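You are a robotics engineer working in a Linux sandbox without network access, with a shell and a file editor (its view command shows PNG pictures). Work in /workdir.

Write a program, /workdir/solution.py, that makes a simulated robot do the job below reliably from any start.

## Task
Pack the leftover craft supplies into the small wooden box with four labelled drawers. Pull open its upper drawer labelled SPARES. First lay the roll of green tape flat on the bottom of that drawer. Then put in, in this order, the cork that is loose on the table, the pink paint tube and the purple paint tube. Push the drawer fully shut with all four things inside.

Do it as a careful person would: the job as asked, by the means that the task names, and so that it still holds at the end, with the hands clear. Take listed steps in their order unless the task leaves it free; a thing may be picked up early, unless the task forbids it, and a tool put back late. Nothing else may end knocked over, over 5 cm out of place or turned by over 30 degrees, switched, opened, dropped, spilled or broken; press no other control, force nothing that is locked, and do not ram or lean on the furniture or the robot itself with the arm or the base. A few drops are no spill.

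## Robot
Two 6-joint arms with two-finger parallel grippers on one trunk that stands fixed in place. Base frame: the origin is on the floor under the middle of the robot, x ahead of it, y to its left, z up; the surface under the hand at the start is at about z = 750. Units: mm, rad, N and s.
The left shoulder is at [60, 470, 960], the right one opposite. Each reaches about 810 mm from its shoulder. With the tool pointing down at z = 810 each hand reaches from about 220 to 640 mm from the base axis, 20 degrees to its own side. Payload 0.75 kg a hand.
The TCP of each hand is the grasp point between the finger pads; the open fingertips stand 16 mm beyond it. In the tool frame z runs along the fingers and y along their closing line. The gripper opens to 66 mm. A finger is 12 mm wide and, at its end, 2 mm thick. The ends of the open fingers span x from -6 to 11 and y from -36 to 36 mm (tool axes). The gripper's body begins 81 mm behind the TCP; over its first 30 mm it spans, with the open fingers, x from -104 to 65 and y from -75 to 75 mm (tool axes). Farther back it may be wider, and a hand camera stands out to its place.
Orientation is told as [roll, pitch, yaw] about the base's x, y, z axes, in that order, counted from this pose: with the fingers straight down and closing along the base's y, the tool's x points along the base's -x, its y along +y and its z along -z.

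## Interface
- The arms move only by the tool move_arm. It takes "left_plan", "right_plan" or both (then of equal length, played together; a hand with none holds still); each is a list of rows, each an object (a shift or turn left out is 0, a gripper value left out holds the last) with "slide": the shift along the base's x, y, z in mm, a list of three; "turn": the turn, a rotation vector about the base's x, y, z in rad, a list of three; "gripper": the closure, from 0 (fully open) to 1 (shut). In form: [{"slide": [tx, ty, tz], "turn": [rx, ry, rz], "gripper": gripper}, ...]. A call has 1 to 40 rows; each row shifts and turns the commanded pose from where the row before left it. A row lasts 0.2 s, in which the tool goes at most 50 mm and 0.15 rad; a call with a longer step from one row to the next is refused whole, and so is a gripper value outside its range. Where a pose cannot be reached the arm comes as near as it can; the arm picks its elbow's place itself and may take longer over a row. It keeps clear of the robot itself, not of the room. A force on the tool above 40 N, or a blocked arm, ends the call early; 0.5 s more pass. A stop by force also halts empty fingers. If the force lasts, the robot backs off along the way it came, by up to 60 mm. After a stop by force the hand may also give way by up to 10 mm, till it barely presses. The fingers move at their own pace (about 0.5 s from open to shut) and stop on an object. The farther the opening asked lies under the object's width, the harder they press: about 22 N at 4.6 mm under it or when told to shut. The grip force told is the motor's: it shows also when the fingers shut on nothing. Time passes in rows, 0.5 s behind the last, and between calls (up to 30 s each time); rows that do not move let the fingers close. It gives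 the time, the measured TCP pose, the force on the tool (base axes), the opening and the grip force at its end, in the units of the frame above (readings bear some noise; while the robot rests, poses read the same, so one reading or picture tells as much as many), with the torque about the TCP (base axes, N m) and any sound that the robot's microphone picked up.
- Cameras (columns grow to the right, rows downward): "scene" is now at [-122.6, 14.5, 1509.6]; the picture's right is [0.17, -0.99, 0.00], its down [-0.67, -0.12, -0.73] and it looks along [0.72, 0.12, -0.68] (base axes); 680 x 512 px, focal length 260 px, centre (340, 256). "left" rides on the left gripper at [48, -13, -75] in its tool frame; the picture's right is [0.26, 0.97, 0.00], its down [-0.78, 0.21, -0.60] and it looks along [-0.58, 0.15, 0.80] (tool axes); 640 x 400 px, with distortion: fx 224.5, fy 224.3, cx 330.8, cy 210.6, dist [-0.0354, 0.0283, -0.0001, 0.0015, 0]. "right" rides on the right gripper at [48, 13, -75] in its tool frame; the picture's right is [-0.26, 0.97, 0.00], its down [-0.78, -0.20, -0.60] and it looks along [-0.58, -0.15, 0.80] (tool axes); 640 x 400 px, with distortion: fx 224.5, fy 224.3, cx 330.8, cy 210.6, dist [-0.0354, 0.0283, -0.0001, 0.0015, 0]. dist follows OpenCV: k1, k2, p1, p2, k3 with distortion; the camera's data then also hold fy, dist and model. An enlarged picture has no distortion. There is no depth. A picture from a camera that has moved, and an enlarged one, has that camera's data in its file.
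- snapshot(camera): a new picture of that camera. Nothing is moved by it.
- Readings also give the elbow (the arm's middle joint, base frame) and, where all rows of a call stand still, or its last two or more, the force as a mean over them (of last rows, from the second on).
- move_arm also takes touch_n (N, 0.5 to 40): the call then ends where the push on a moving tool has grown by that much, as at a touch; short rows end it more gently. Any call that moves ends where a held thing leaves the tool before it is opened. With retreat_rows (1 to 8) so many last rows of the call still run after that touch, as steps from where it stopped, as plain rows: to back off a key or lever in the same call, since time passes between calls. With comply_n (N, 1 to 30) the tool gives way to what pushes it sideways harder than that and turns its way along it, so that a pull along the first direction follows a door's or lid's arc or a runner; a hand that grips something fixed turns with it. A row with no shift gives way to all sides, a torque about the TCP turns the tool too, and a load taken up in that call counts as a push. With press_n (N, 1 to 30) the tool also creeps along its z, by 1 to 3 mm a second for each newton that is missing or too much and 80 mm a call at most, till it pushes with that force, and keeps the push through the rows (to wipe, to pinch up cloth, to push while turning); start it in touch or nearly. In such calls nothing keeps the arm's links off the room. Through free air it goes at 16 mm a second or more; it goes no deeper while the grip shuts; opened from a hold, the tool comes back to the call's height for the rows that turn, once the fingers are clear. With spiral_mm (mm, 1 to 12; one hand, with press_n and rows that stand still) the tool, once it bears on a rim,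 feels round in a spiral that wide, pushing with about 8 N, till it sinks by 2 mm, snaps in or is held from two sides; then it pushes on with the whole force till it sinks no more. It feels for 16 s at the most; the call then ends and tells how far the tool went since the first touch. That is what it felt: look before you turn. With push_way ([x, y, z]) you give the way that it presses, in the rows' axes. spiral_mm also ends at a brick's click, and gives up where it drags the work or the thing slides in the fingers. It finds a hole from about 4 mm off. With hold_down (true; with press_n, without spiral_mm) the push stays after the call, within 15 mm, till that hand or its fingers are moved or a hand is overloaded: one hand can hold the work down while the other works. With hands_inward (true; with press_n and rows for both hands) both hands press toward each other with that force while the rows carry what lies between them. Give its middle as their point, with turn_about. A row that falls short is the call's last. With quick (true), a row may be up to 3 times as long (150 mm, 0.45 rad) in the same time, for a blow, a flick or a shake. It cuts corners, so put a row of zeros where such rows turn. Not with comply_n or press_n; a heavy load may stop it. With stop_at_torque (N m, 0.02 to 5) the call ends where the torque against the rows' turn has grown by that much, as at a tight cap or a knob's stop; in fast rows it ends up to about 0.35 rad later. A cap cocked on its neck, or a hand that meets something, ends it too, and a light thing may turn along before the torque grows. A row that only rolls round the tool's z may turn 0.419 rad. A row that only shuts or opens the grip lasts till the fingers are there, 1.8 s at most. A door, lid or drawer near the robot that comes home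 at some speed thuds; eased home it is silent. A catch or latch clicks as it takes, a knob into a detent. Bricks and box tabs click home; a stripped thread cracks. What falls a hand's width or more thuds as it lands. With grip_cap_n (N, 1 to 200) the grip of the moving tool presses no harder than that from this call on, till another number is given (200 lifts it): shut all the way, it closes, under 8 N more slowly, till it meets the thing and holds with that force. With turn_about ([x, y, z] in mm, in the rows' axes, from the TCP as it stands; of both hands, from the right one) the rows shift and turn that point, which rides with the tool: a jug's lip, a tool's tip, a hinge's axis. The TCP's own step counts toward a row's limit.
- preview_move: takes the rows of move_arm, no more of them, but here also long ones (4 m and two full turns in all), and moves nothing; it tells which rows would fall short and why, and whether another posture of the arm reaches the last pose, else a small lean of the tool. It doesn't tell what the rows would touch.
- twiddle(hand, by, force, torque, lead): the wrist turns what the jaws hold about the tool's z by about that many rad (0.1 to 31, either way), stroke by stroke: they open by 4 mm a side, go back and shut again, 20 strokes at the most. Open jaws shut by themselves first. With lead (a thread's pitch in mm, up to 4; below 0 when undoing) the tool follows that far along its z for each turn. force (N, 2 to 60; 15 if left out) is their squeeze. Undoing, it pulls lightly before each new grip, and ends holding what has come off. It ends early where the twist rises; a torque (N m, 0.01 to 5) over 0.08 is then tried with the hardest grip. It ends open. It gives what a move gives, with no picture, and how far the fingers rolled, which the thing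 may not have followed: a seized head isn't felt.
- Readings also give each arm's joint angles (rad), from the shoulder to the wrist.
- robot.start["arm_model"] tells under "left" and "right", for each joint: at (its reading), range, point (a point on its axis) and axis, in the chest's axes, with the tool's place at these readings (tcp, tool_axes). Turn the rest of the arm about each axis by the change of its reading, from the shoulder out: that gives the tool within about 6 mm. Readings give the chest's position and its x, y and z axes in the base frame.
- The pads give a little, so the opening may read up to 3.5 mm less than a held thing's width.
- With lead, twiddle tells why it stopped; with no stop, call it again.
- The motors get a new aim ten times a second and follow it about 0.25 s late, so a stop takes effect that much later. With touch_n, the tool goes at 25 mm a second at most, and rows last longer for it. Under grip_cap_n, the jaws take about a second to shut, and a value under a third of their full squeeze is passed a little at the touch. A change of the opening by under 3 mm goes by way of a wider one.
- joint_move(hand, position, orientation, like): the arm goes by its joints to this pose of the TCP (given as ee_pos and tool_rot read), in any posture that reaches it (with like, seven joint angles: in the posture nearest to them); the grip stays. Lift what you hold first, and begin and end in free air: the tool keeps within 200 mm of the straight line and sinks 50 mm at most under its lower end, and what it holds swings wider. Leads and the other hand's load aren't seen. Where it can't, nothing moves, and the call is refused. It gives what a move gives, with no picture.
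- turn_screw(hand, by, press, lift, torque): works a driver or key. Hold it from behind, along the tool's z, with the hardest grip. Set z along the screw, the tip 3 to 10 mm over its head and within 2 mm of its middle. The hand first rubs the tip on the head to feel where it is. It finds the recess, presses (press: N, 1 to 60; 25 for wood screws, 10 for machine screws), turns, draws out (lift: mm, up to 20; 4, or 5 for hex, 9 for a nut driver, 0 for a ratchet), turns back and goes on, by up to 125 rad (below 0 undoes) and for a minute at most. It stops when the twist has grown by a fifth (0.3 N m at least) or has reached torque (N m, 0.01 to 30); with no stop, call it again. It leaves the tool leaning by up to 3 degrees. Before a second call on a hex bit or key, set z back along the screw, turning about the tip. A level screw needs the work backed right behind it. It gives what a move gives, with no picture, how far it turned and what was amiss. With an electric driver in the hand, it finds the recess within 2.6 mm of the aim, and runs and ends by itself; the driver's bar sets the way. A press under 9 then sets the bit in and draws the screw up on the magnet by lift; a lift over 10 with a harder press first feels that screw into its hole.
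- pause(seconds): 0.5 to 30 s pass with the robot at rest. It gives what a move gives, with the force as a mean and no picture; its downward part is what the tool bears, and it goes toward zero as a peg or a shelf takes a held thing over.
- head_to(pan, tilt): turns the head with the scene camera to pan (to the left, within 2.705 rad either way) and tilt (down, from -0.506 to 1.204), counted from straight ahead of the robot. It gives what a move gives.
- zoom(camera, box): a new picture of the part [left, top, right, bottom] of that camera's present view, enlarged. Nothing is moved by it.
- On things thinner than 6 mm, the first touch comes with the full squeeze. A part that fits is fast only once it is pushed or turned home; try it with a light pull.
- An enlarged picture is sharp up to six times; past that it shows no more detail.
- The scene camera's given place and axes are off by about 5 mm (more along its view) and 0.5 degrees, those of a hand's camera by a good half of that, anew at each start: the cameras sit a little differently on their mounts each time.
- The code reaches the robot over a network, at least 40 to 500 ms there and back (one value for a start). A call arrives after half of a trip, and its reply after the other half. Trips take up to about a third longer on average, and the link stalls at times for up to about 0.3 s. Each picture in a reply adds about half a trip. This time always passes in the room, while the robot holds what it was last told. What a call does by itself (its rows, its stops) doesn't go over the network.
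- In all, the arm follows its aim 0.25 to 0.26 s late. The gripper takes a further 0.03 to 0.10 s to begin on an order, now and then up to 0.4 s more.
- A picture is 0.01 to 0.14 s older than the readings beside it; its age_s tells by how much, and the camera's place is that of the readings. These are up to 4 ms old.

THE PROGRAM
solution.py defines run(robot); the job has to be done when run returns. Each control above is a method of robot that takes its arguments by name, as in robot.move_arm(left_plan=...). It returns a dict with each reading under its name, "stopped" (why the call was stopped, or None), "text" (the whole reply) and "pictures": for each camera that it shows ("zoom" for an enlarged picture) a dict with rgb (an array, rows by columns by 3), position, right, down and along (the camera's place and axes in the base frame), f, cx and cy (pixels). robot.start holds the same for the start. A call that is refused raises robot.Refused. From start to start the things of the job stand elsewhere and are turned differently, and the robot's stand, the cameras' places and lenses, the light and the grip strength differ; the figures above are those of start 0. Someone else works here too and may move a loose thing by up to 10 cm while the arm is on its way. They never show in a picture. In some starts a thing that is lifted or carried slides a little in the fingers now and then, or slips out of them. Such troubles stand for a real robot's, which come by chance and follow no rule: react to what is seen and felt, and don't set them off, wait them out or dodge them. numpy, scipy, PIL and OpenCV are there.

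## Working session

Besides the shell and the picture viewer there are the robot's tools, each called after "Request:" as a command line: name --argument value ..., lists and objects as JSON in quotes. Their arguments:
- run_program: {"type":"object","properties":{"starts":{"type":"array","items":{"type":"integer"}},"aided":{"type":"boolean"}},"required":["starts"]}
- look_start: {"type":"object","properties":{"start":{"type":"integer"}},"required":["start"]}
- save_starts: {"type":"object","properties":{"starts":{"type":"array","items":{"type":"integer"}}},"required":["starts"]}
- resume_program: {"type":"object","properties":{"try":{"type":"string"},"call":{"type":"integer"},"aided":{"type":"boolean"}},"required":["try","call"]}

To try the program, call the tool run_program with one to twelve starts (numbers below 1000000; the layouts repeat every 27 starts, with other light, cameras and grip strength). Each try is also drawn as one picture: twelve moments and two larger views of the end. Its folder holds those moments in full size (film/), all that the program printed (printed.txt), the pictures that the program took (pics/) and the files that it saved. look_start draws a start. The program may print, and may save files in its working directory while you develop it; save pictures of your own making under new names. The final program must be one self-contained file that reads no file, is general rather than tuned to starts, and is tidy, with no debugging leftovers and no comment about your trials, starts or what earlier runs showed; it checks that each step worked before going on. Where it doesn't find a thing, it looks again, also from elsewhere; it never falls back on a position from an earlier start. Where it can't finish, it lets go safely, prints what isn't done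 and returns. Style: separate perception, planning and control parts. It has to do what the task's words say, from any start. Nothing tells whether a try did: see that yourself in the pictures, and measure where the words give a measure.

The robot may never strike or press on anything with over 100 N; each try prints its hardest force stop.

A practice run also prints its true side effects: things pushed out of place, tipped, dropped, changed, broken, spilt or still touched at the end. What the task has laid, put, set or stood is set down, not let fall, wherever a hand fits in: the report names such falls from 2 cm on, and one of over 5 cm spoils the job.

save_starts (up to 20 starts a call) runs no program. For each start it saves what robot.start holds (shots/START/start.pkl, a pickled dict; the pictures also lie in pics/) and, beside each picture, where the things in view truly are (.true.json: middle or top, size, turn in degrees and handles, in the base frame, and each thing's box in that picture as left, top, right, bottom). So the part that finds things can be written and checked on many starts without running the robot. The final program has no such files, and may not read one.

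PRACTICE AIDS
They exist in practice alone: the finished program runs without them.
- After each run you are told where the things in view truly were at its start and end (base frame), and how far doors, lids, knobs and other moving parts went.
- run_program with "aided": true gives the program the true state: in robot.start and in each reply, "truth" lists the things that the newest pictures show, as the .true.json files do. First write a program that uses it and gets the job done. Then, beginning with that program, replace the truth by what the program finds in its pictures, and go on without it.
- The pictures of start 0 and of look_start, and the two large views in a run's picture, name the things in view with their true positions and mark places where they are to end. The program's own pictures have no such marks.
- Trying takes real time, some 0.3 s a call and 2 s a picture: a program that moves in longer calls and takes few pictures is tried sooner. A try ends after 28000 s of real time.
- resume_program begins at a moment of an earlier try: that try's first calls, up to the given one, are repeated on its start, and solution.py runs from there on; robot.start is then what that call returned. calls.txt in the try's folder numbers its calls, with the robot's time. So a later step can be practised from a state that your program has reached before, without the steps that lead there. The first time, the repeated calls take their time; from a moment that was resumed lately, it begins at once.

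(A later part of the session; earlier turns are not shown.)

```bash
cd /workdir; cat src/k_task.py
```

```text
# =================================================================================================
# Control: knowing where things are
# =================================================================================================

class Setback(Exception):
    """A step went wrong in a way that calls for a fresh look."""


class Failure(Exception):
    """The job cannot go on."""


def check(stopped):
    if stopped:
        raise Setback(stopped)


class Workbench:
    """Keeps track of the chest and the supplies, and moves the hands about between them.

    Loose things are told in the world frame, packed ones as they lie with the drawer shut.
    """

    LABEL, FRONT = "SPARES", np.array([-30.0, 0, 90])
    SURE = {"tape": 0.55, "cork": 0.48, "pink tube": 0.48, "purple tube": 0.48}
    # Poses of the left hand (x, y, z; heading, lean and roll in degrees), mirrored for the right.
    CHEST_VIEWS = ((-215, 110, 150, 0, 0, -20), (-155, 60, 100, -30, 20, -10),
                   (-85, 0, 185, -45, 30, -40), (-105, 0, 125, 0, 50, 0),
                   (-65, 0, 120, 0, 55, 0), (-60, 0, 130, -45, 30, -25))
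    TABLE_VIEWS = ((-230, 60, 130, 0, 10, -10), (-200, 280, 170, 0, 0, 0),
                   (-260, 250, 200, 0, 0, 180), (-90, 230, 220, 0, 10, -30))

    def __init__(self, robot):
        self.link = Link(robot)
        self.eyes = Eyes(self.link)
        self.calibration = self.eyes.calibration
        self.arms = {hand: Arm(hand, self.link, self.calibration) for hand in HANDS}
        self.drawer, self.shut_reading = None, 0.0
        self.loose, self.packed, self.covered = {}, {}, np.zeros((0, 3))

    def planner(self, hand, without=None, drawer=None):
        loose = [thing for name, thing in self.loose.items() if name != without]
        room = Room(self.calibration.base(), drawer or self.drawer, loose,
                    list(self.packed.values()), self.covered)
        return Planner(hand, self.calibration, room)

    def travel(self, arm, target, held=None):
        load = np.vstack([finger_points(arm.opening)] + ([held.points] if held else []))
        arm.haven = None
        check(arm.follow(self.planner(arm.hand).route(arm.tool, target, load, 25 if held else 38)))
        arm.haven = target

    def visit(self, arm, x, y, z, heading, lean, roll):
        side = np.sign(arm.kinematics.shoulder[1])
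        target = pose((x, y * side + self.drawer.cell[0] / 2, z),
                      tool_rotation(*deg([heading * side, lean, roll * side])))
        self.travel(arm, self.planner(arm.hand).within_reach(target))

    def parking_pose(self, arm):
        side = np.sign(arm.kinematics.shoulder[1])
        return self.calibration.base() @ pose((310, 520 * side, TABLE_LEVEL + 330), TOOL_DOWN)

    def park(self):
        """Takes the hands out of the scene camera's way, and out of each other's."""
        for arm in self.arms.values():
            target = self.parking_pose(arm)
            if norm(arm.tool[:3, 3] - target[:3, 3]) > 60:
                self.travel(arm, target)

    # ---- the chest ----

    def find_chest(self):
        for arm in self.arms.values():
            check(arm.go(self.parking_pose(arm), 40))
        for pan, side in ((0.05, 50), (0.45, 400), (-0.35, -300)):
            self.eyes.face(pan, 0.8)
            view = self.eyes.zoom(np.array([500, side, TABLE_LEVEL + 40]), 420)
            chest = search_chest(view, TABLE_LEVEL, np.arange(400, 700, 40), side, 250)
            if chest is not None and self.anchor_to(chest):
                return
        raise Failure("the chest was not found")

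    def anchor_to(self, chest):
        """Sets the world frame on a roughly known chest and reads which drawer is the one."""
        view = self.eyes.zoom(apply(chest, self.FRONT), 200)
        view = view.placed(inv(chest) @ view.frame)
        view = view.placed(shifted(view.frame, -match_front(view, np.eye(4), 30, 30)[0]))
        fit = fit_camera(view, chest_outline(), pose(Z * CHEST_HEIGHT / 2),
                         np.array([10, 10, 10, deg(0.5), deg(0.5), deg(4)]), (8, 5, 3, 2))
        if fit is None or fit.share < 0.6:
            return False
        view = view.placed(fit.frame)
        cell = max(CELLS[CELLS[:, 1] > CHEST_HEIGHT / 2],
                   key=lambda cell: label_likeness(view, cell, self.LABEL))
        self.drawer, self.shut_reading = Drawer(cell, 0.0), drawer_travel(view, cell) or 0.0
        self.calibration.chest_guess, self.eyes.scene = chest, self.eyes.scene.placed(fit.frame)
        return True

    def track_chest(self):
        """Lets the world frame follow the chest. Returns how far that has shifted."""
        view = self.eyes.zoom(self.FRONT, 200)
        motion = chest_motion(view, self.drawer.cell, np.eye(4))
        if motion is None:
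            view = self.eyes.zoom(self.FRONT, 330)
            guess = search_chest(view, 0, np.arange(-120, 121, 40), 0, 130)
            motion = None if guess is None else chest_motion(view, self.drawer.cell, guess)
        if motion is None:
            raise Setback("the chest is not in view")
        self.calibration.follow_chest(motion)
        self.eyes.scene = self.eyes.scene.placed(inv(motion) @ view.frame)
        return norm(motion[:3, 3])

    def inspect_chest(self):
        """Measures how far the drawer is out, too, with the hands out of the way."""
        self.park()
        shift = self.track_chest()
        travel = drawer_travel(self.eyes.zoom(self.FRONT, 200), self.drawer.cell)
        if travel is None:
            raise Setback("the drawer's label is not in view")
        self.drawer = self.drawer._replace(out=travel - self.shut_reading)
        return shift

    def calibrate(self, arm):
        """Looks at the shut chest from several poses, to learn how the arm's readings err."""
        self.park()
        self.track_chest()
        good = 0
        for viewpoint in self.CHEST_VIEWS:
            self.visit(arm, *viewpoint)
            view, joints = self.eyes.from_hand(arm)
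            if good < 2:
                view = view.placed(shifted(view.frame, -match_front(view, np.eye(4), 40, 30)[0]))
            spread = np.repeat((12, deg(3)) if good < 2 else (5, deg(1.5)), 3)
            fit = fit_camera(view, chest_outline(), view.frame, spread, (10, 6, 3, 2)[good > 1:])
            if fit and fit.share > 0.65:
                self.calibration.add(arm.hand, joints, fit)
                good += 1
        if good < 4:
            raise Setback(f"the {arm.hand} hand does not see the chest well")
        return True

    def chest_in_place(self, arm):
        """Whether a hand in front of the chest sees it where it is thought to be."""
        view, _ = self.eyes.from_hand(arm)
        view.hide([box_corners(*self.drawer.box())])
        fit = fit_camera(view, chest_outline(self.drawer.cell), pose(Z * CHEST_HEIGHT / 2),
                         np.repeat((5, deg(1)), 3), (8, 4, 2))
        middle = Z * CHEST_HEIGHT / 2
        return (fit is not None and fit.share > 0.5
                and norm(apply(view.frame @ inv(fit.frame), middle) - middle) < 6)

    # ---- the supplies ----

    def hide_chest(self, view):
        boxes = [CHEST_BOX, self.drawer.box()] + self.drawer.knobs()
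        view.hide([np.maximum(box_corners(*box), (-999, -999, 0)) for box in boxes])

    def search_table(self, views):
        """Adds the supplies that the views show on the table to the loose ones."""
        base = inv(self.calibration.base())

        def on_table(point):
            return apply(base, point)[0] > 150 and point[0] < 130 and abs(point[1]) < 600

        for view in views:
            self.hide_chest(view)
        for name in sorted(set(SUPPLIES) - set(self.packed), reverse=True):
            if name not in self.loose:
                best = best_of(search_level(view, name, 0, on_table) for view in views)
                if not best or best.quality < self.SURE[name]:
                    continue
                self.loose[name] = best.thing
            for view in views:
                view.hide([self.loose[name].points])

    def survey(self):
        """Looks the table over with the scene camera."""
        base = self.calibration.base()
        views = [self.eyes.zoom(apply(base, (410, side, TABLE_LEVEL)), 310) for side in (260, -210)]
        self.loose = {}
        self.search_table(views)
        self.covered = np.vstack([clutter(view) for view in views])

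    def search_with_hands(self, name):
        for arm in self.arms.values():
            check(arm.set_opening(FULL_OPENING))
            for viewpoint in self.TABLE_VIEWS:
                if name not in self.loose:
                    self.visit(arm, *viewpoint)
                    self.search_table([self.eyes.from_hand(arm)[0]])
            self.park()

    def look_at(self, arm, thing):
        """Where a loose thing is, as the hand sees it from nearby."""
        view, _ = self.eyes.from_hand(arm)
        if not self.drawer.bears(thing.middle):
            self.hide_chest(view)
        found = fit_thing([view], thing, pose(thing.middle),
                          (10, 10, 0, 0, 0, 0 if thing.body.round else 0.2))
        wanted = (0.85 if thing.body.round else 0.65) * self.SURE[thing.body.name]
        if found.quality < wanted or found.in_view < 0.4:
            raise Setback(f"the {thing.body.name} is no longer where it was")
        return found.thing

    def look_in_hand(self, arm, held):
        view, joints = self.eyes.from_hand(arm)
        tool = self.calibration.tool(arm.hand, joints)
        return seen_in_hand(view.placed(inv(tool) @ view.frame), held)

    def look_in_drawer(self, arm, name, expected=None):
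        """Notes a thing as packed if it lies well in the drawer, as loose if it lies amiss."""
        planner, above = self.planner(arm.hand), self.drawer.mouth.mean(axis=0) + Z * 45
        heading = planner.heading_to(above)
        rot = tool_rotation(heading, deg(40), heading - np.sign(heading) * deg(150))
        check(arm.set_opening(FULL_OPENING))
        self.travel(arm, planner.within_reach(pose(above, rot)))
        views = [self.eyes.from_hand(arm)[0]]
        self.park()
        views.append(self.eyes.zoom(above - Z * 70, 130))
        for view in views:
            view.hide_around(self.drawer.mouth)
        found = search_drawer(views, name, self.drawer)
        if found is None or found.quality < (0.52 if name == "cork" else 0.3):
            return
        thing, sure = found.thing, found.quality > self.SURE[name]
        if name == "tape":
            amiss, lying = abs(thing.frame[2, 2]) < 0.93, thing.laid_on(self.drawer.floor)
        else:
            amiss = name != "cork" and sticks_out(views[0], thing, self.drawer)
            plausible = sure and thing.points[:, 2].max() < self.drawer.rim
            lying = thing if plausible else expected or thing.laid_on(self.drawer.floor + 19)
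        if amiss:
            self.loose[name] = thing if thing.body.round else thing.unrolled()
        else:
            self.packed[name] = lying.moved(inv(self.drawer.frame))


# =================================================================================================
# Control: the job
# =================================================================================================

class Packer(Workbench):
    """Does the job in rounds, each of which begins with a look at how things stand."""

    ROUNDS = 36
    OPEN, AJAR, SHUT = DRAWER_TRAVEL - 4, 15.0, 0.8

    def __init__(self, robot):
        super().__init__(robot)
        self.holding, self.released, self.jams = None, {}, 0

    def slide_drawer(self, out):
        """Takes the drawer by its knob and moves it till it is out so far."""
        grips = {hand: self.planner(hand).knob_grip() for hand in HANDS}
        hand = min(grips, key=lambda hand: grips[hand][1])
        arm, grip = self.arms[hand], grips[hand][0]
        self.travel(arm, grip @ pose(-Z * 45))
        check(arm.set_opening(38))
        if not self.chest_in_place(arm):
            raise Setback("the chest is no longer where it was")
        check(arm.settle(grip @ pose(-Z * 14)))
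        check(arm.go(grip, 5))
        check(arm.set_opening(0))
        if not arm.grips(2 * KNOB_RADIUS):
            raise Setback("the fingers missed the knob")
        grip, start = arm.tool, self.drawer.out
        for stage in drawer_stages(start, out):
            last = stage == out
            stopped = arm.go(shifted(grip, X * (start - stage)), 0.6 if last else 6, free=not last)
            self.drawer = self.drawer._replace(out=start + grip[0, 3] - arm.tool[0, 3])
            arm.haven = arm.tool @ pose(-Z * 45)
            check(stopped)
            if out < start and not last and not self.chest_in_place(arm):
                break
        check(arm.set_opening(38))
        check(arm.go(arm.haven, 12))

    def take(self, arm, plan):
        """Picks a loose thing up."""
        thing, reach, body = plan.thing, inv(plan.grasp), plan.thing.body
        self.travel(arm, thing.frame @ reach @ pose(-Z * Planner.APPROACH))
        check(arm.set_opening(FULL_OPENING))
        thing = self.look_at(arm, thing)
        check(arm.set_opening(body.loose if self.drawer.bears(thing.middle) else body.gape))
        check(arm.settle(thing.frame @ reach @ pose(-Z * 32)))
        target = self.look_at(arm, thing).frame @ reach
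        check(arm.go(target @ pose(-Z * 14), 8))
        check(arm.lower(target))
        check(arm.relax())
        check(arm.set_opening(0))
        if not arm.grips(body.width):
            raise Setback(f"the fingers missed the {body.name}")
        missed_by = apply(inv(arm.tool), target[:3, 3]) * (1, 0, 1)
        self.holding = arm, Thing(body, shifted(plan.grasp, missed_by))
        del self.loose[body.name]
        check(arm.go(shifted(target @ pose(-Z * 20), Z * 15), 8, free=False))

    def carry_to(self, target):
        """Carries the held thing to a tool pose. Returns whether it has slid in the fingers."""
        arm, before = self.holding
        self.travel(arm, target, before)
        if not arm.grips(before.body.width):
            raise Setback(f"the {before.body.name} has left the fingers")
        held = self.look_in_hand(arm, before)
        self.holding = arm, held
        return held is not before

    def let_go(self, opening):
        arm, held = self.holding
        self.holding = None
        check(arm.set_opening(opening))
        return held.moved(arm.tool)

    def set_down(self):
        """Sets the held thing on a free place of the table."""
        arm, held = self.holding
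        spot = self.planner(arm.hand).spot(held)
        self.carry_to(shifted(spot @ inv(held.frame), Z * 45))
        held = self.holding[1]
        target = shifted(spot @ inv(held.frame), Z)
        check(arm.go(shifted(target, Z * 12), 10))
        check(arm.lower(target))
        check(arm.relax())
        self.loose[held.body.name] = self.let_go(held.body.gape)
        check(arm.go(target @ pose(-Z * Planner.APPROACH), 12))

    def stow(self, hint):
        """Sets the held thing down in the drawer and looks how it has come to lie."""
        for _ in range(4):
            arm, held = self.holding
            place = self.planner(arm.hand).place(held, hint)
            if place.cost > Planner.HOPELESS + 10:
                raise Setback(f"the {held.body.name} does not fit in as it is held")
            slid = self.carry_to(shifted(place.tool, place.way * Planner.ENTRY))
            if not slid and self.track_chest() < 2:
                break
        else:
            raise Setback(f"the {held.body.name} does not stay put in the fingers")
        for rise in (66, 40, 14):
            check(arm.go(shifted(place.tool, place.way * rise), 7))
        check(arm.lower(place.tool))
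        name, thing = held.body.name, self.let_go(held.body.loose)
        self.released[name] = thing.laid_on(thing.middle[2] - place.fall - held.body.height)
        check(arm.go(shifted(place.tool, place.way * 20), 4, free=False))
        check(arm.go(arm.haven, 10))
        self.look_in_drawer(arm, name, self.released[name])

    def find(self, name):
        """Looks for a thing on the table, in the drawer, and on the table again from the hands."""
        self.survey()
        if name not in self.loose and self.drawer.out > self.OPEN:
            for arm in self.arms.values():
                if name not in self.loose and name not in self.packed:
                    self.look_in_drawer(arm, name, self.released.get(name))
        if name not in self.loose and name not in self.packed:
            self.search_with_hands(name)

    def pack(self, name):
        """Takes the next step toward having a thing in the drawer."""
        self.find(name)
        if name in self.packed:
            return
        if name not in self.loose:
            if self.drawer.out < self.OPEN:
                return self.slide_drawer(DRAWER_TRAVEL - 0.5)
            if name == "tape" or name not in self.released:
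                raise Failure(f"the {name} was not found")
            self.packed[name] = self.released[name].moved(inv(self.drawer.frame))
            return
        self.released.pop(name, None)
        opened = self.drawer._replace(out=max(self.drawer.out, self.OPEN))
        plan = plan_move([self.planner(hand, name, opened) for hand in HANDS], self.loose[name])
        if plan and self.drawer.out < self.OPEN:
            return self.slide_drawer(DRAWER_TRAVEL - 0.5)
        if not plan:
            plan = plan_aside([self.planner(hand, name) for hand in HANDS], self.loose[name])
        if not plan:
            if self.drawer.out < self.AJAR + 5 or self.drawer.bears(self.loose[name].middle):
                raise Failure(f"the {name} is out of reach")
            return self.slide_drawer(self.AJAR)
        self.take(self.arms[plan.hand], plan)
        if plan.aside is None:
            self.stow(plan.hint)
        else:
            self.set_down()

    def shut_drawer(self):
        self.slide_drawer(-2)
        if self.inspect_chest() > 4 and self.drawer.out > self.SHUT:
            self.jams += 1
            self.packed = {name: thing for name, thing in self.packed.items() if thing.body.round}
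            raise (Setback if self.jams < 2 else Failure)("something blocks the drawer")

    def advance(self):
        """Does what is due. Returns True when the job is done."""
        if self.holding:
            self.set_down()
        self.inspect_chest()
        due = [name for name in SUPPLIES if name not in self.packed]
        if due:
            self.pack(due[0])
        elif self.drawer.out > self.SHUT:
            self.shut_drawer()
        return not due and self.drawer.out <= self.SHUT

    def retreat(self):
        """Brings the hands back into free air; only a thing that is well held comes along."""
        if self.holding and not self.holding[0].grips(self.holding[1].body.width):
            self.holding = None
        for arm in self.arms.values():
            if arm.haven is not None and norm(arm.tool[:3, 3] - arm.haven[:3, 3]) > 15:
                arm.relax()
                if not self.holding:
                    arm.set_opening(arm.opening + 8)
                arm.go(arm.haven, 8, free=False)

    def persist(self, step, rounds):
        """Repeats a step until it reports that its aim is met."""
        for _ in range(rounds):
            try:
                if step():
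                    return
            except (Setback, self.link.robot.Refused) as setback:
                print("looking again:", setback)
                self.retreat()
        raise Failure("there were too many setbacks")

    def work(self):
        self.find_chest()
        for arm in self.arms.values():
            self.persist(lambda: self.calibrate(arm), 3)
        self.persist(self.advance, self.ROUNDS)

    def give_up(self):
        """Puts down what is held and takes the hands away."""
        def clear():
            if self.holding:
                self.set_down()
            self.park()
            return True

        if self.drawer:
            with contextlib.suppress(Failure):
                self.persist(clear, 3)

    def undone(self):
        steps = [f"the {name} is not in the drawer" for name in SUPPLIES if name not in self.packed]
        return steps + ["the drawer is not shut"] * bool(self.drawer and self.drawer.out > self.SHUT)


def run(robot):
    packer = Packer(robot)
    try:
        packer.work()
    except (Failure, Setback) as problem:
        packer.give_up()
        print(f"Stopped, as {problem}. Not done:", "; ".join(packer.undone()))
    else:
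        print("Done: all four things are in the drawer, and it is shut.")
```

```bash
cd /workdir; cat src/e_supplies.py; cat lib/trace.py lib/faults.py lib/brief.sh
```

```text
# =================================================================================================
# Perception: the supplies
# =================================================================================================

# How a part's tones differ from those around it; None stands for any difference.
GREEN, PALE, PAINTED = np.float32([[0, -3.5, 0], [0, 0, -4], [0, 1.8, -1.8]])
LIT, SHINY = np.float32([[3, 0, -7], [3, -4, -7]])
ANY_TONE = np.array([6, 10, 10], np.float32)
COMPASS = circle(1, 0, 24)[:, :2]


def visible_parts(body, in_shade=False):
    """Convex parts of a body, each with the cue by which its outline shows."""
    first, last = body.sections[[0, -1], 0]
    if body.name == "tape":
        return [(body.loft(99, 32), GREEN), (body.ring(last, 24, 0.66), -GREEN)]
    if body.name == "cork":
        ends = [body.ring(first), body.ring(last)]
        top = max(ends, key=lambda ring: ring[0, 2])
        return [(np.vstack(ends), None)] + [(top, LIT if in_shade else None)] * body.round
    metal = SHINY if in_shade else PALE
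    return [(body.loft(45, 16, span=(first + 14.5, last)), metal),
            (body.loft(99, 12, span=(first, first + 11)), metal),
            (body.loft(99, 16, span=(first + 17.5, -4.3)), PAINTED)]


def coloured(view, name):
    """The pixels that may belong to a supply (of a tube, to its painted band)."""
    red, yellow = view.tones[..., 1], view.tones[..., 2]
    if name == "tape":
        return (red < -0.04) & (yellow > 0.15)
    if name == "pink tube":
        return (red > 0.4) & (red < 1.1) & (red + yellow > 0.22) & (yellow < 0.12)
    if name == "purple tube":
        return (red - yellow > 0.35) & (red + yellow < 0.22)
    return (red > 0.1) & (red < 0.8) & (yellow > 0.3) & (yellow < 1.0)


def outline_match(view, parts, frames):
    """For each pose, the length of the outlines: as far as edges show, as in view, and in all."""
    scale = view.scale_at(frames[:, :3, 3].mean(axis=0))
    matched = in_view = total = 0
    for points, cue in parts:
        pixels = view.project(apply(frames, points)).astype(np.float32)
        corners = np.take_along_axis(pixels, (pixels @ COMPASS.T).argmax(axis=1)[..., None], 1)
        sides = np.roll(corners, -1, axis=1) - corners
        spots = corners[:, :, None] + sides[:, :, None] * (np.arange(5)[:, None] + 0.5) / 5
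        outward = unit(sides[:, :, None, ::-1] * [1, -1])
        length = norm(sides, axis=-1)[..., None] / 5
        shown = view.shows(spots) * length
        for reach, weight in ((max(1.2, 0.8 * scale), 0.65), (max(2.5, 2.2 * scale), 0.35)):
            inside, outside, beyond = (sample(view.tones, spots + k * reach * outward)
                                       for k in (-1, 1, 3))
            if cue is None:
                drift = (outside - beyond) * ANY_TONE
                edge = (np.tanh(norm((inside - outside) * ANY_TONE - drift, axis=-1))
                        - 0.4 * np.tanh(norm(drift, axis=-1) / 2))
            else:
                edge = np.tanh((inside - outside) @ cue)
            matched = matched + weight * np.sum(edge * shown, axis=(1, 2))
        in_view, total = in_view + shown.sum(axis=(1, 2)), total + 5 * length.sum(axis=(1, 2))
    return np.array([matched, in_view, total])


Found = namedtuple("Found", "thing quality in_view")


def fit_thing(views, thing, pivot, reach, drawer=None):
    """Twists a thing about a pivot frame, by up to reach (six numbers), to suit the views.

    With a drawer, the thing is taken to lie in it or on it, and not within its walls.
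    """
    parts, reach = visible_parts(thing.body, drawer is not None), np.array(reach, float)
    free = np.flatnonzero(reach)
    lengths = [outline_match(view, parts, thing.frame[None])[2] for view in views]

    def frames(shares):
        change = np.zeros((shares.shape[1], 6))
        change[:, free] = shares.T * reach[free]
        return pivot @ twist(change) @ inv(pivot) @ thing.frame

    def match(shares):
        return np.mean([outline_match(view, parts, frames(shares)) / length
                        for view, length in zip(views, lengths)], axis=0)

    def cost(shares):
        matched, in_view, _ = match(shares)
        depth = drawer.intrusion(apply(frames(shares), thing.body.points[::3])) if drawer else 0
        return 100 * (0.25 * in_view - matched) + 2 * np.maximum(depth - 2, 0)

    best = minimise(cost, [(-1, 1)] * len(free), 30 * len(free), 6 * len(free) + 8)[0][:, None]
    matched, in_view, total = match(best)[:, 0]
    return Found(Thing(thing.body, frames(best)[0]), matched / max(in_view, 0.05),
                 in_view / max(total, 1))


def cork_likeness(view, thing):
    """How well the shading suits a cork on wood: paler where it faces up, dark at its foot."""
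    body, rot = thing.body, thing.frame[:3, :3] @ thing.body.posture
    first, last = body.sections[[0, -1], 0]
    side = body.loft(6, 12, span=(first + 3, last - 3))
    points = apply(thing.frame, np.vstack([side, body.ring(first, 12, 0.5), body.ring(last, 12, 0.5)]))
    normals = np.vstack([np.tile(circle(1, 0, 12), (len(side) // 12, 1)), [-Z] * 12, [Z] * 12]) @ rot.T
    sight = unit(view.frame[:3, 3] - points)
    seen = (np.sum(normals * sight, axis=1) > 0.3) & view.shows(view.project(points))
    pixels = view.project(thing.points)
    around = pixels[(pixels @ COMPASS.T).argmax(axis=0)] + 7 * view.scale_at(points[0]) * COMPASS
    around = around[view.shows(around)]
    if seen.sum() < 8 or len(around) < 8:
        return 0.0
    up = np.clip(normals[seen, 2:], 0, 1)
    upright = np.array([-1.05, 0.1, 0.08]) + np.outer(points[seen, 2] - points[:, 2].min(), 0.031 * X)
    expected = up * (0, -0.04, -0.12) + (1 - up) * upright
    outside = sample(view.tones, around)
    wood = np.median(outside, axis=0)

    def agreement(errors):
        return np.mean(np.exp(-np.sum((errors / (0.35, 0.12, 0.12)) ** 2, axis=1)))

    inside = sample(view.tones, view.project(points[seen])) - wood
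    return agreement(outside - wood) * agreement(inside - expected)


def cork_spots(view, scale, sense):
    """Pixels of cork-sized patches that are lighter (sense 1) or darker than what is around."""
    def blur(image, sigma):
        return cv2.GaussianBlur(image.astype(np.float32), (0, 0), sigma * scale)

    known, wooden, size = view.hidden == 0, coloured(view, "cork"), int(24 * scale) | 1
    bold = sense * (blur(view.light, 3.5) - blur(view.light * known, 14) / (blur(known, 14) + 1e-6))
    bold *= (blur(wooden, 3.5) > 0.85) * (blur(known, 3.5) > 0.95)
    if sense < 0:
        bold *= blur(wooden | ~known, 14) ** 4
    rows, columns = np.nonzero((bold == cv2.dilate(bold, np.ones((size, size)))) & (bold > 0.08))
    return np.column_stack([columns, rows])[np.argsort(-bold[rows, columns])]


def spots_of(view, name, scale, in_shade=False):
    """Pixels around which a supply may be, the likeliest first."""
    if name == "cork":
        return cork_spots(view, scale, 1 if in_shade else -1)
    size = int(5 * scale) | 1
    mask = np.uint8(coloured(view, name) & (view.hidden == 0))
    mask = cv2.morphologyEx(mask, cv2.MORPH_CLOSE, np.ones((size, size)))
    _, _, stats, _ = cv2.connectedComponentsWithStats(mask)
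    blobs = stats[1:][stats[1:, 4] > 40 * scale ** 2]
    blobs = blobs[np.argsort(-blobs[:, 4])]
    return blobs[:, :2] + blobs[:, 2:4] / 2


def fit_level(view, body, pixel, level):
    """Fits a body that rests on a level to what shows around a pixel."""
    pivot = pose(view.on_level(pixel, level + body.height))
    reach = 8 if body.band else 18
    return fit_thing([view], Thing(body, pivot @ pose(X * body.band)), pivot,
                     (reach, reach, 0, 0, 0, 0 if body.round else 3.6))


def best_of(matches):
    return max(filter(None, matches), key=lambda match: match.quality, default=None)


def search_level(view, name, level, allowed):
    """The best match for a supply that rests on a level, where allowed(point) holds."""
    spots = spots_of(view, name, view.scale_at(view.on_level(view.centre, level)))
    matches = []
    for pixel in [pixel for pixel in spots if allowed(view.on_level(pixel, level))][:8]:
        for body in SUPPLIES[name]:
            found = fit_level(view, body, pixel, level)
            shading = min(1, 4 * cork_likeness(view, found.thing)) if name == "cork" else 1
            matches.append(found._replace(quality=found.quality * found.in_view * shading))
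    return best_of(matches)


def search_drawer(views, name, drawer):
    """The best match for a supply that lies anyhow in a drawer; the first view is from above."""
    body, view, level = SUPPLIES[name][0], views[0], drawer.floor + 25
    matches = []
    for pixel in spots_of(view, name, view.scale_at(drawer.mouth.mean(axis=0) - Z * 35), True)[:2]:
        spot = view.on_level(pixel, level + body.height)
        slant = turn(np.cross(Z, unit(view.frame[:3, 3] - spot)))
        rot = np.eye(3) if body.round else fit_level(view, body, pixel, level).thing.frame[:3, :3]
        for yaw, roll in [(0, 0)] if body.round else grid((0, np.pi), (0, np.pi / 2)):
            start = pose(spot, rot @ turn(Z * yaw) @ turn(X * roll)) @ pose(X * body.band)
            found = fit_thing(views, Thing(body, start), pose(spot, slant @ rot),
                              (12, 12, 42, 0.85, 0.85, 0 if body.round else 0.4), drawer)
            odds = 0.85 if found.thing.points[:, 2].max() > drawer.rim else 1
            matches.append(found._replace(quality=found.quality * np.sqrt(found.in_view) * odds))
    return best_of(matches)


def sticks_out(view, thing, drawer):
    """Whether a tube reaches above the rim; what does is lit like the top of the chest."""
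    ends = thing.points[thing.points[:, 2] > drawer.rim]
    top = grid((10, 20, 30), drawer.cell[0] + np.array([-20, 0, 20]), [CHEST_HEIGHT])
    return len(ends) > 0 and (np.percentile(sample(view.light, view.project(ends)), 85)
                              > np.median(sample(view.light, view.project(top))) - 0.2)


def seen_in_hand(view, held):
    """How a thing lies in the fingers: as it did, unless it clearly shows to have slid."""
    stayed = fit_thing([view], held, pose(PAD), (2, 2, 2, 0.05, 0.08, 0.05))
    slid = fit_thing([view], held, pose(PAD), (14, 2, 14, 0.05, 0.6, 0.05))
    clearly = (slid.quality > max(0.55, stayed.quality + 0.14)
               and slid.quality * slid.in_view > max(0.2, 1.15 * stayed.quality * stayed.in_view))
    return slid.thing if clearly else held


def clutter(view):
    """Points of the table that the picture shows covered by something other than wood."""
    points = grid(np.arange(-480, 280, 2.0), np.arange(-680, 680, 2.0), [0])
    pixels = view.project(points).reshape(-1, 680, 2)
    odd = np.any(np.abs(sample(view.tones, pixels)[..., 1:] - (0.32, 0.58)) > 0.27, axis=-1)
    odd = cv2.morphologyEx(np.uint8(odd & view.shows(pixels)), cv2.MORPH_OPEN, np.ones((5, 5)))
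    return points[odd.ravel() > 0]


import pickle,time,sys
np.set_printoptions(precision=1,suppress=True,linewidth=250)
LOG=[]; TXT=open('trace.txt','w'); P={}; NC=[0]
def say(*a): print(NC[0],*a,file=TXT,flush=True)
def wrap(cls,name,after):
    f=getattr(cls,name) if cls else globals()[name]
    def g(*a,**k):
        r=f(*a,**k); after(r,*a,**k); return r
    setattr(cls,name,g) if cls else globals().__setitem__(name,g)
def caller():
    f=sys._getframe(); n=[]
    while f:
        if isinstance(f.f_locals.get('self'),Packer) and f.f_code.co_name not in('persist','advance','work','check','<lambda>','<listcomp>','<dictcomp>'): n.append(f.f_code.co_name)
        f=f.f_back
    return '<'.join(n[:2])
def tw(F): t=untwist(F); return np.r_[t[:3],np.degrees(t[3:])]
def st(th): return None if th is None else (th.body.name,SUPPLIES[th.body.name].index(th.body),th.frame)
def keep(v,cam):
    p=P['p']; LOG.append(dict(n=NC[0],tag=caller(),cam=cam,rgb=cv2.imencode('.png',v.rgb)[1],pic={k:x for k,x in P['pic'].items() if k!='rgb'},frame=v.frame,tools={h:a.tool for h,a in p.arms.items()},open={h:a.opening for h,a in p.arms.items()},base=p.calibration.base(),drawer=p.drawer and tuple(p.drawer),truth=P.get('truth'),fits=[],packed=[st(t) for t in p.packed.values()],joints={h:a.joints for h,a in p.arms.items()},mounts=p.calibration.mounts))
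def on_call(r,s,control,**k):
    NC[0]+=1
    if r.get('pictures'): P['pic']=list(r['pictures'].values())[0]
    P['truth']=r.get('truth')
    t=r.get('text','')
    if r.get('stopped'): say('STOPPED',r['stopped']); print(NC[0],'STOPPED',caller())
    for l in t.splitlines():
        if any(w in l.lower() for w in('sound','thud','click','heard','short')): say('TEXT',l[:200])
wrap(Link,'call',on_call)
wrap(Packer,'__init__',lambda r,s,robot:P.__setitem__('p',s))
wrap(Eyes,'zoom',lambda r,s,*a:keep(r,'zoom')); wrap(Eyes,'from_hand',lambda r,s,arm:keep(r[0],arm.hand))
def on_follow(r,s,poses,free=True):
    T=np.asarray(poses)[-1]; e=s.tool
    say(caller(),s.hand[0],len(poses),T[:3,3],'err',e[:3,3]-T[:3,3],'%.1f'%np.degrees(angle_between(e,T)),'F',s.link.readings[s.hand+'_force'],'w',s.opening,'el %.2f'%s.joints[2],r or '')
wrap(Arm,'follow',on_follow)
wrap(Arm,'set_opening',lambda r,s,o,**k:say(caller(),'opening',round(o,1),'->',s.opening,'tcp',s.tool[:3,3]))
def on_add(r,s,h,q,f): say('sight',h,'%.2f'%f.share,'res',tw(inv(f.frame)@s.camera(h,q)))
wrap(Calibration,'add',on_add)
wrap(Calibration,'follow_chest',lambda r,s,m:say('chest moved',tw(m),'total',tw(s.motion)))
wrap(Workbench,'inspect_chest',lambda r,s:say('drawer out %.1f'%s.drawer.out))
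wrap(Workbench,'search_table',lambda r,s,v:say('loose',{n:t.frame[:3,3] for n,t in s.loose.items()}))
wrap(None,'search_level',lambda r,v,n,*a:say('  search',n,r and (r.thing.frame[:3,3],SUPPLIES[n].index(r.thing.body),'%.2f %.2f'%(r.quality,r.in_view))))
def on_fit(r,views,thing,*a,**k):
    c=caller()
    if 'search' in c or 'look_in_drawer' in c: return
    say('  fit',c,thing.body.name,'moved',r.thing.frame[:3,3]-thing.frame[:3,3],np.degrees(rotvec(r.thing.frame[:3,:3]@thing.frame[:3,:3].T)),'%.2f %.2f'%(r.quality,r.in_view))
    LOG[-1]['fits'].append((st(thing),st(r.thing),r.quality,r.in_view,views[0].frame))
wrap(None,'fit_thing',on_fit)
wrap(None,'plan_move',lambda r,pl,th:say('PLAN',th.body.name,r and (r.hand,'%.1f'%r.cost,'aside' if r.aside is not None else '','lean %.0f'%np.degrees(np.arccos(-r.grasp[2,2])),'steep %.2f'%(unit(HAND_CAMERA-PAD)@r.grasp[:3,2]))))
wrap(Planner,'place',lambda r,s,h,hint:say('PLACE',h.body.name,'cost %.1f fall %.1f'%(r.cost,r.fall),'at',(r.tool@h.frame)[:3,3],'ypr',Rotation.from_matrix((r.tool@h.frame)[:3,:3]).as_euler('ZYX',degrees=True),'way',r.way))
wrap(None,'search_drawer',lambda r,v,n,d:(say('INDRAWER',n,r and ('%.2f %.2f'%(r.quality,r.in_view),r.thing.middle,'top %.0f'%r.thing.points[:,2].max(),'tilt %.0f'%np.degrees(np.arccos(r.thing.frame[2,2])))),LOG[-1]['fits'].append((None,r and st(r.thing),r and r.quality,0,v[1].frame))))
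wrap(None,'sticks_out',lambda r,*a:r and say('STICKS OUT'))
wrap(None,'seen_in_hand',lambda r,v,h:r is not h and say('SLID',tw(inv(pose(PAD))@r.frame@inv(h.frame)@pose(PAD))))
def on_fc(r,view,*a):
    c=caller()
    if 'calibrate' not in c: say('  fit_camera',c,r and ('%.2f'%r.share,apply(view.frame@inv(r.frame),Z*85)-Z*85))
wrap(None,'fit_camera',on_fc)
wrap(Packer,'retreat',lambda r,s:say('RETREAT',sys.exc_info()[1]))
_run=run
def run(robot):
    t=time.time()
    try: _run(robot)
    finally:
        pickle.dump(LOG,open('log.pkl','wb')); print('real %.0f s, cpu %.0f s'%(time.time()-t,time.process_time()))

FAULT=dict(rng=None,done=set(),drop=0.6,slide=0.4)
_travel=Workbench.travel
def travel(self,arm,target,held=None):
    if FAULT['rng'] is None: FAULT['rng']=np.random.default_rng(int(abs(sum(self.link.robot.start['left_ee_pos'])*10+sum(self.link.robot.start['right_ee_pos'])*1000)))
    r=FAULT['rng']
    if held is None or held.body.name in FAULT['done']: return _travel(self,arm,target,held)
    FAULT['done'].add(held.body.name); u=r.random()
    if u>FAULT['drop']: return _travel(self,arm,target,held)
    path=self.planner(arm.hand).route(arm.tool,target,np.vstack([finger_points(arm.opening),held.points]),25)
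    k=int(r.uniform(0.02,1)*len(path))+1; arm.haven=None
    check(arm.follow(path[:k])); say('FAULT drop',held.body.name,'at',arm.tool[:3,3]); print('drop',held.body.name,arm.tool[:3,3].round())
    arm.set_opening(held.body.width+8); arm._send([{}]*3); arm.set_opening(0)
    if len(path[k:]): check(arm.follow(path[k:]))
    arm.haven=target
Workbench.travel=travel
_take=Packer.take
def take(self,arm,plan):
    _take(self,arm,plan); r=FAULT['rng']; h=self.holding[1]
    if r.random()<FAULT['slide']:
        d=np.array([r.uniform(-8,8),0,r.uniform(-8,8),0,r.uniform(-.35,.35),0]); say('FAULT slide',d[:3],np.degrees(d[4]))
        self.holding=arm,h.moved(pose(PAD)@twist(d)@inv(pose(PAD)))
Packer.take=take
#!/bin/sh
grep -E "PLAN|PLACE|INDRAWER|SLID|STICKS|RETREAT|TEXT|FAULT|STOPPED| loose " /workdir/runs/$1/trace.txt | grep -v "heard: thud" | sed -E "s/array\(//g; s/\]\)/]/g; s/'//g; s/ +/ /g; s/ way .*//; s/ tube//g" | awk -v a=${2:-0} -v b=${3:-9999} '$1>=a && $1<=b' | cut -c1-150
```

```bash
cd /workdir; ls runs/019* ; d=$(ls -d runs/019*/*114* 2>/dev/null | head -1); echo $d; ls runs | tail -12
```

```text
runs/019_start111:
calls.txt
film
film.png
log.pkl
pics
printed.txt
solution.py
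trace.txt

runs/019_start112:
calls.txt
film
film.png
log.pkl
pics
printed.txt
solution.py
trace.txt

runs/019_start113:
calls.txt
film
film.png
log.pkl
pics
printed.txt
solution.py
trace.txt

runs/019_start114:
calls.txt
film
film.png
log.pkl
pics
printed.txt
solution.py
trace.txt

runs/019_start115:
calls.txt
film
film.png
log.pkl
pics
printed.txt
solution.py
trace.txt

runs/019_start117:
calls.txt
film
film.png
log.pkl
pics
printed.txt
solution.py
trace.txt

runs/019_start118:
calls.txt
film
film.png
log.pkl
pics
printed.txt
solution.py
trace.txt

runs/019_start119:
calls.txt
film
film.png
log.pkl
pics
printed.txt
solution.py
trace.txt

018_start108
018_start109
018_start110
018_start116
019_start111
019_start112
019_start113
019_start114
019_start115
019_start117
019_start118
019_start119
```

```bash
cd /workdir; lib/brief.sh 019_start114 | grep -v TEXT | head -80; cat runs/019_start114/printed.txt | head -40
```

```text
38 loose {tape: [-188.6, 220.1, 9.5], purple: [ -78.5, -292. , 5.9], pink: [ -49.6, -200.4, 5. ], cork: [-112.9, 110.6, 16. ]}
38 PLAN tape (left, 17.9, , lean 21, steep 0.66)
53 loose {tape: [-188.1, 220.7, 9.5], purple: [ -79.3, -291.6, 5.9], pink: [ -50.2, -200.2, 5. ], cork: [-112.5, 111.1, 16. ]}
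53 PLAN tape (left, 14.9, , lean 25, steep 0.61)
65 FAULT slide [ 6.8 0. -6.1] -7.5180017449527625
65 PLACE tape cost 16.3 fall 16.5 at [-36.9 -49.8 120. ] ypr [-172.4 9.9 28. ]
66 FAULT drop tape at [-63.8 -33.1 221.9]
70 RETREAT the tape has left the fingers
75 loose {purple: [ -79. , -291.7, 5.9], pink: [ -49.9, -200.2, 5. ], cork: [-112.6, 111.1, 16. ]}
80 INDRAWER tape (0.64 0.63, [-51.4, -50. , 106.9], top 117, tilt 1)
84 loose {purple: [ -79. , -291.8, 5.9], pink: [ -49.8, -200.2, 5. ], cork: [-112.7, 110.9, 16. ]}
84 PLAN cork (left, 31.9, , lean 29, steep 0.54)
97 PLACE cork cost 28.2 fall 24.9 at [-49.9 -52. 134.9] ypr [174. 10.4 2.3]
98 FAULT drop cork at [-96.8 25.8 207.2]
102 RETREAT the cork has left the fingers
107 loose {purple: [ -79. , -291.8, 5.9], pink: [ -49.8, -200.2, 5. ]}
112 INDRAWER cork (0.35 0.51, [-13.1, -19.4, 160.4], top 179, tilt 42)
117 INDRAWER cork (0.35 0.46, [-85.8, -59.8, 155.3], top 174, tilt 45)
120 loose {purple: [ -79. , -291.8, 5.9], pink: [ -49.8, -200.2, 5. ], cork: [-84.8, 11. , 9.5]}
122 PLAN cork (left, 9.1, aside, lean 42, steep 0.97)
141 RETREAT the hand is held back
146 loose {purple: [ -80.3, -290.8, 5.9], pink: [ -50.9, -199.4, 5. ]}
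149 loose {purple: [ -80.3, -290.8, 5.9], pink: [ -50.9, -199.4, 5. ]}
151 loose {purple: [ -80.3, -290.8, 5.9], pink: [ -50.9, -199.4, 5. ]}
153 loose {purple: [ -80.3, -290.8, 5.9], pink: [ -50.9, -199.4, 5. ], cork: [-54.9, -17.7, 9.5]}
156 PLAN cork None
162 RETREAT the cork is no longer where it was
166 loose {purple: [ -80.2, -290.8, 5.9], pink: [ -50.7, -199.4, 5. ]}
169 loose {purple: [ -80.2, -290.8, 5.9], pink: [ -50.7, -199.4, 5. ]}
171 loose {purple: [ -80.2, -290.8, 5.9], pink: [ -50.7, -199.4, 5. ]}
173 loose {purple: [ -80.2, -290.8, 5.9], pink: [ -50.7, -199.4, 5. ], cork: [-53.3, -17. , 9.5]}
176 PLAN cork None
182 RETREAT the cork is no longer where it was
186 loose {purple: [ -80.4, -290.8, 5.9], pink: [ -50.9, -199.4, 5. ]}
189 loose {purple: [ -80.4, -290.8, 5.9], pink: [ -50.9, -199.4, 5. ]}
191 loose {purple: [ -80.4, -290.8, 5.9], pink: [ -50.9, -199.4, 5. ]}
193 loose {purple: [ -80.4, -290.8, 5.9], pink: [ -50.9, -199.4, 5. ]}
195 loose {purple: [ -80.4, -290.8, 5.9], pink: [ -50.9, -199.4, 5. ], cork: [-57.3, -13.2, 9.5]}
198 PLAN cork None
204 RETREAT the cork is no longer where it was
208 loose {purple: [ -80.3, -290.8, 5.9], pink: [ -50.8, -199.5, 5. ]}
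211 loose {purple: [ -80.3, -290.8, 5.9], pink: [ -50.8, -199.5, 5. ]}
213 loose {purple: [ -80.3, -290.8, 5.9], pink: [ -50.8, -199.5, 5. ]}
215 loose {purple: [ -80.3, -290.8, 5.9], pink: [ -50.8, -199.5, 5. ], cork: [-54.2, -16.3, 9.5]}
218 PLAN cork None
224 RETREAT the cork is no longer where it was
228 loose {purple: [ -80.1, -290.8, 5.9], pink: [ -50.9, -199.5, 5. ]}
231 loose {purple: [ -80.1, -290.8, 5.9], pink: [ -50.9, -199.5, 5. ]}
233 loose {purple: [ -80.1, -290.8, 5.9], pink: [ -50.9, -199.5, 5. ]}
235 loose {purple: [ -80.1, -290.8, 5.9], pink: [ -50.9, -199.5, 5. ], cork: [-311.5, 389.2, 16. ]}
238 PLAN cork (left, 0.0, aside, lean 2, steep 0.87)
254 loose {purple: [ -80.7, -290.2, 5.9], pink: [ -51.3, -198.9, 5. ]}
259 INDRAWER cork None
264 INDRAWER cork (0.36 0.55, [-79.9, -60.4, 153.1], top 172, tilt 46)
267 loose {purple: [ -80.7, -290.2, 5.9], pink: [ -51.3, -198.9, 5. ], cork: [ 29.7, 431.6, 16. ]}
268 PLAN cork (left, 0.0, aside, lean 1, steep 0.88)
283 RETREAT the fingers missed the cork
288 loose {purple: [ -80.9, -290.2, 5.9], pink: [ -51.1, -198.9, 5. ]}
293 INDRAWER cork None
298 INDRAWER cork (0.38 0.50, [-82.6, -67.5, 150. ], top 169, tilt 41)
301 loose {purple: [ -80.9, -290.2, 5.9], pink: [ -51.1, -198.9, 5. ]}
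303 loose {purple: [ -80.9, -290.2, 5.9], pink: [ -51.1, -198.9, 5. ]}
305 loose {purple: [ -80.9, -290.2, 5.9], pink: [ -51.1, -198.9, 5. ], cork: [-54.5, 8.1, 16. ]}
307 PLAN cork (left, 1.6, aside, lean 41, steep 0.97)
313 RETREAT the cork is no longer where it was
318 loose {purple: [ -81.1, -290.2, 5.9], pink: [ -51.4, -198.9, 5. ]}
322 INDRAWER cork None
327 INDRAWER cork (0.37 0.50, [-82.7, -68. , 150.5], top 169, tilt 43)
330 loose {purple: [ -81.1, -290.2, 5.9], pink: [ -51.4, -198.9, 5. ]}
332 loose {purple: [ -81.1, -290.2, 5.9], pink: [ -51.4, -198.9, 5. ]}
334 loose {purple: [ -81.1, -290.2, 5.9], pink: [ -51.4, -198.9, 5. ], cork: [-54.1, -9.8, 9.5]}
336 PLAN cork None
360 loose {purple: [ -80.2, -290.5, 5.9], pink: [ -50.7, -199.2, 5. ], cork: [-71.2, -2.3, 9.5]}
360 PLAN cork (left, 23.5, aside, lean 54, steep 0.14)
376 loose {purple: [ -82.8, -288.3, 5.9], pink: [ -52.5, -197.3, 5. ]}
381 INDRAWER cork None
386 INDRAWER cork (0.36 0.55, [-81.7, -61.4, 153.4], top 172, tilt 46)
389 loose {purple: [ -82.8, -288.3, 5.9], pink: [ -52.5, -197.3, 5. ]}
391 loose {purple: [ -82.8, -288.3, 5.9], pink: [ -52.5, -197.3, 5. ]}
393 loose {purple: [ -82.8, -288.3, 5.9], pink: [ -52.5, -197.3, 5. ], cork: [-54.7, -9.2, 9.5]}
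drop tape [-64. -33. 222.]
looking again: the tape has left the fingers
drop cork [-97.  26. 207.]
looking again: the cork has left the fingers
looking again: the hand is held back
looking again: the cork is no longer where it was
looking again: the cork is no longer where it was
looking again: the cork is no longer where it was
looking again: the cork is no longer where it was
looking again: the fingers missed the cork
looking again: the cork is no longer where it was
looking again: the hand is held back
drop pink tube [ -83. -189.   92.]
looking again: the pink tube has left the fingers
Stopped, as there were too many setbacks. Not done: the pink tube is not in the drawer; the purple tube is not in the drawer; the drawer is not shut
real 3249 s, cpu 680 s
```

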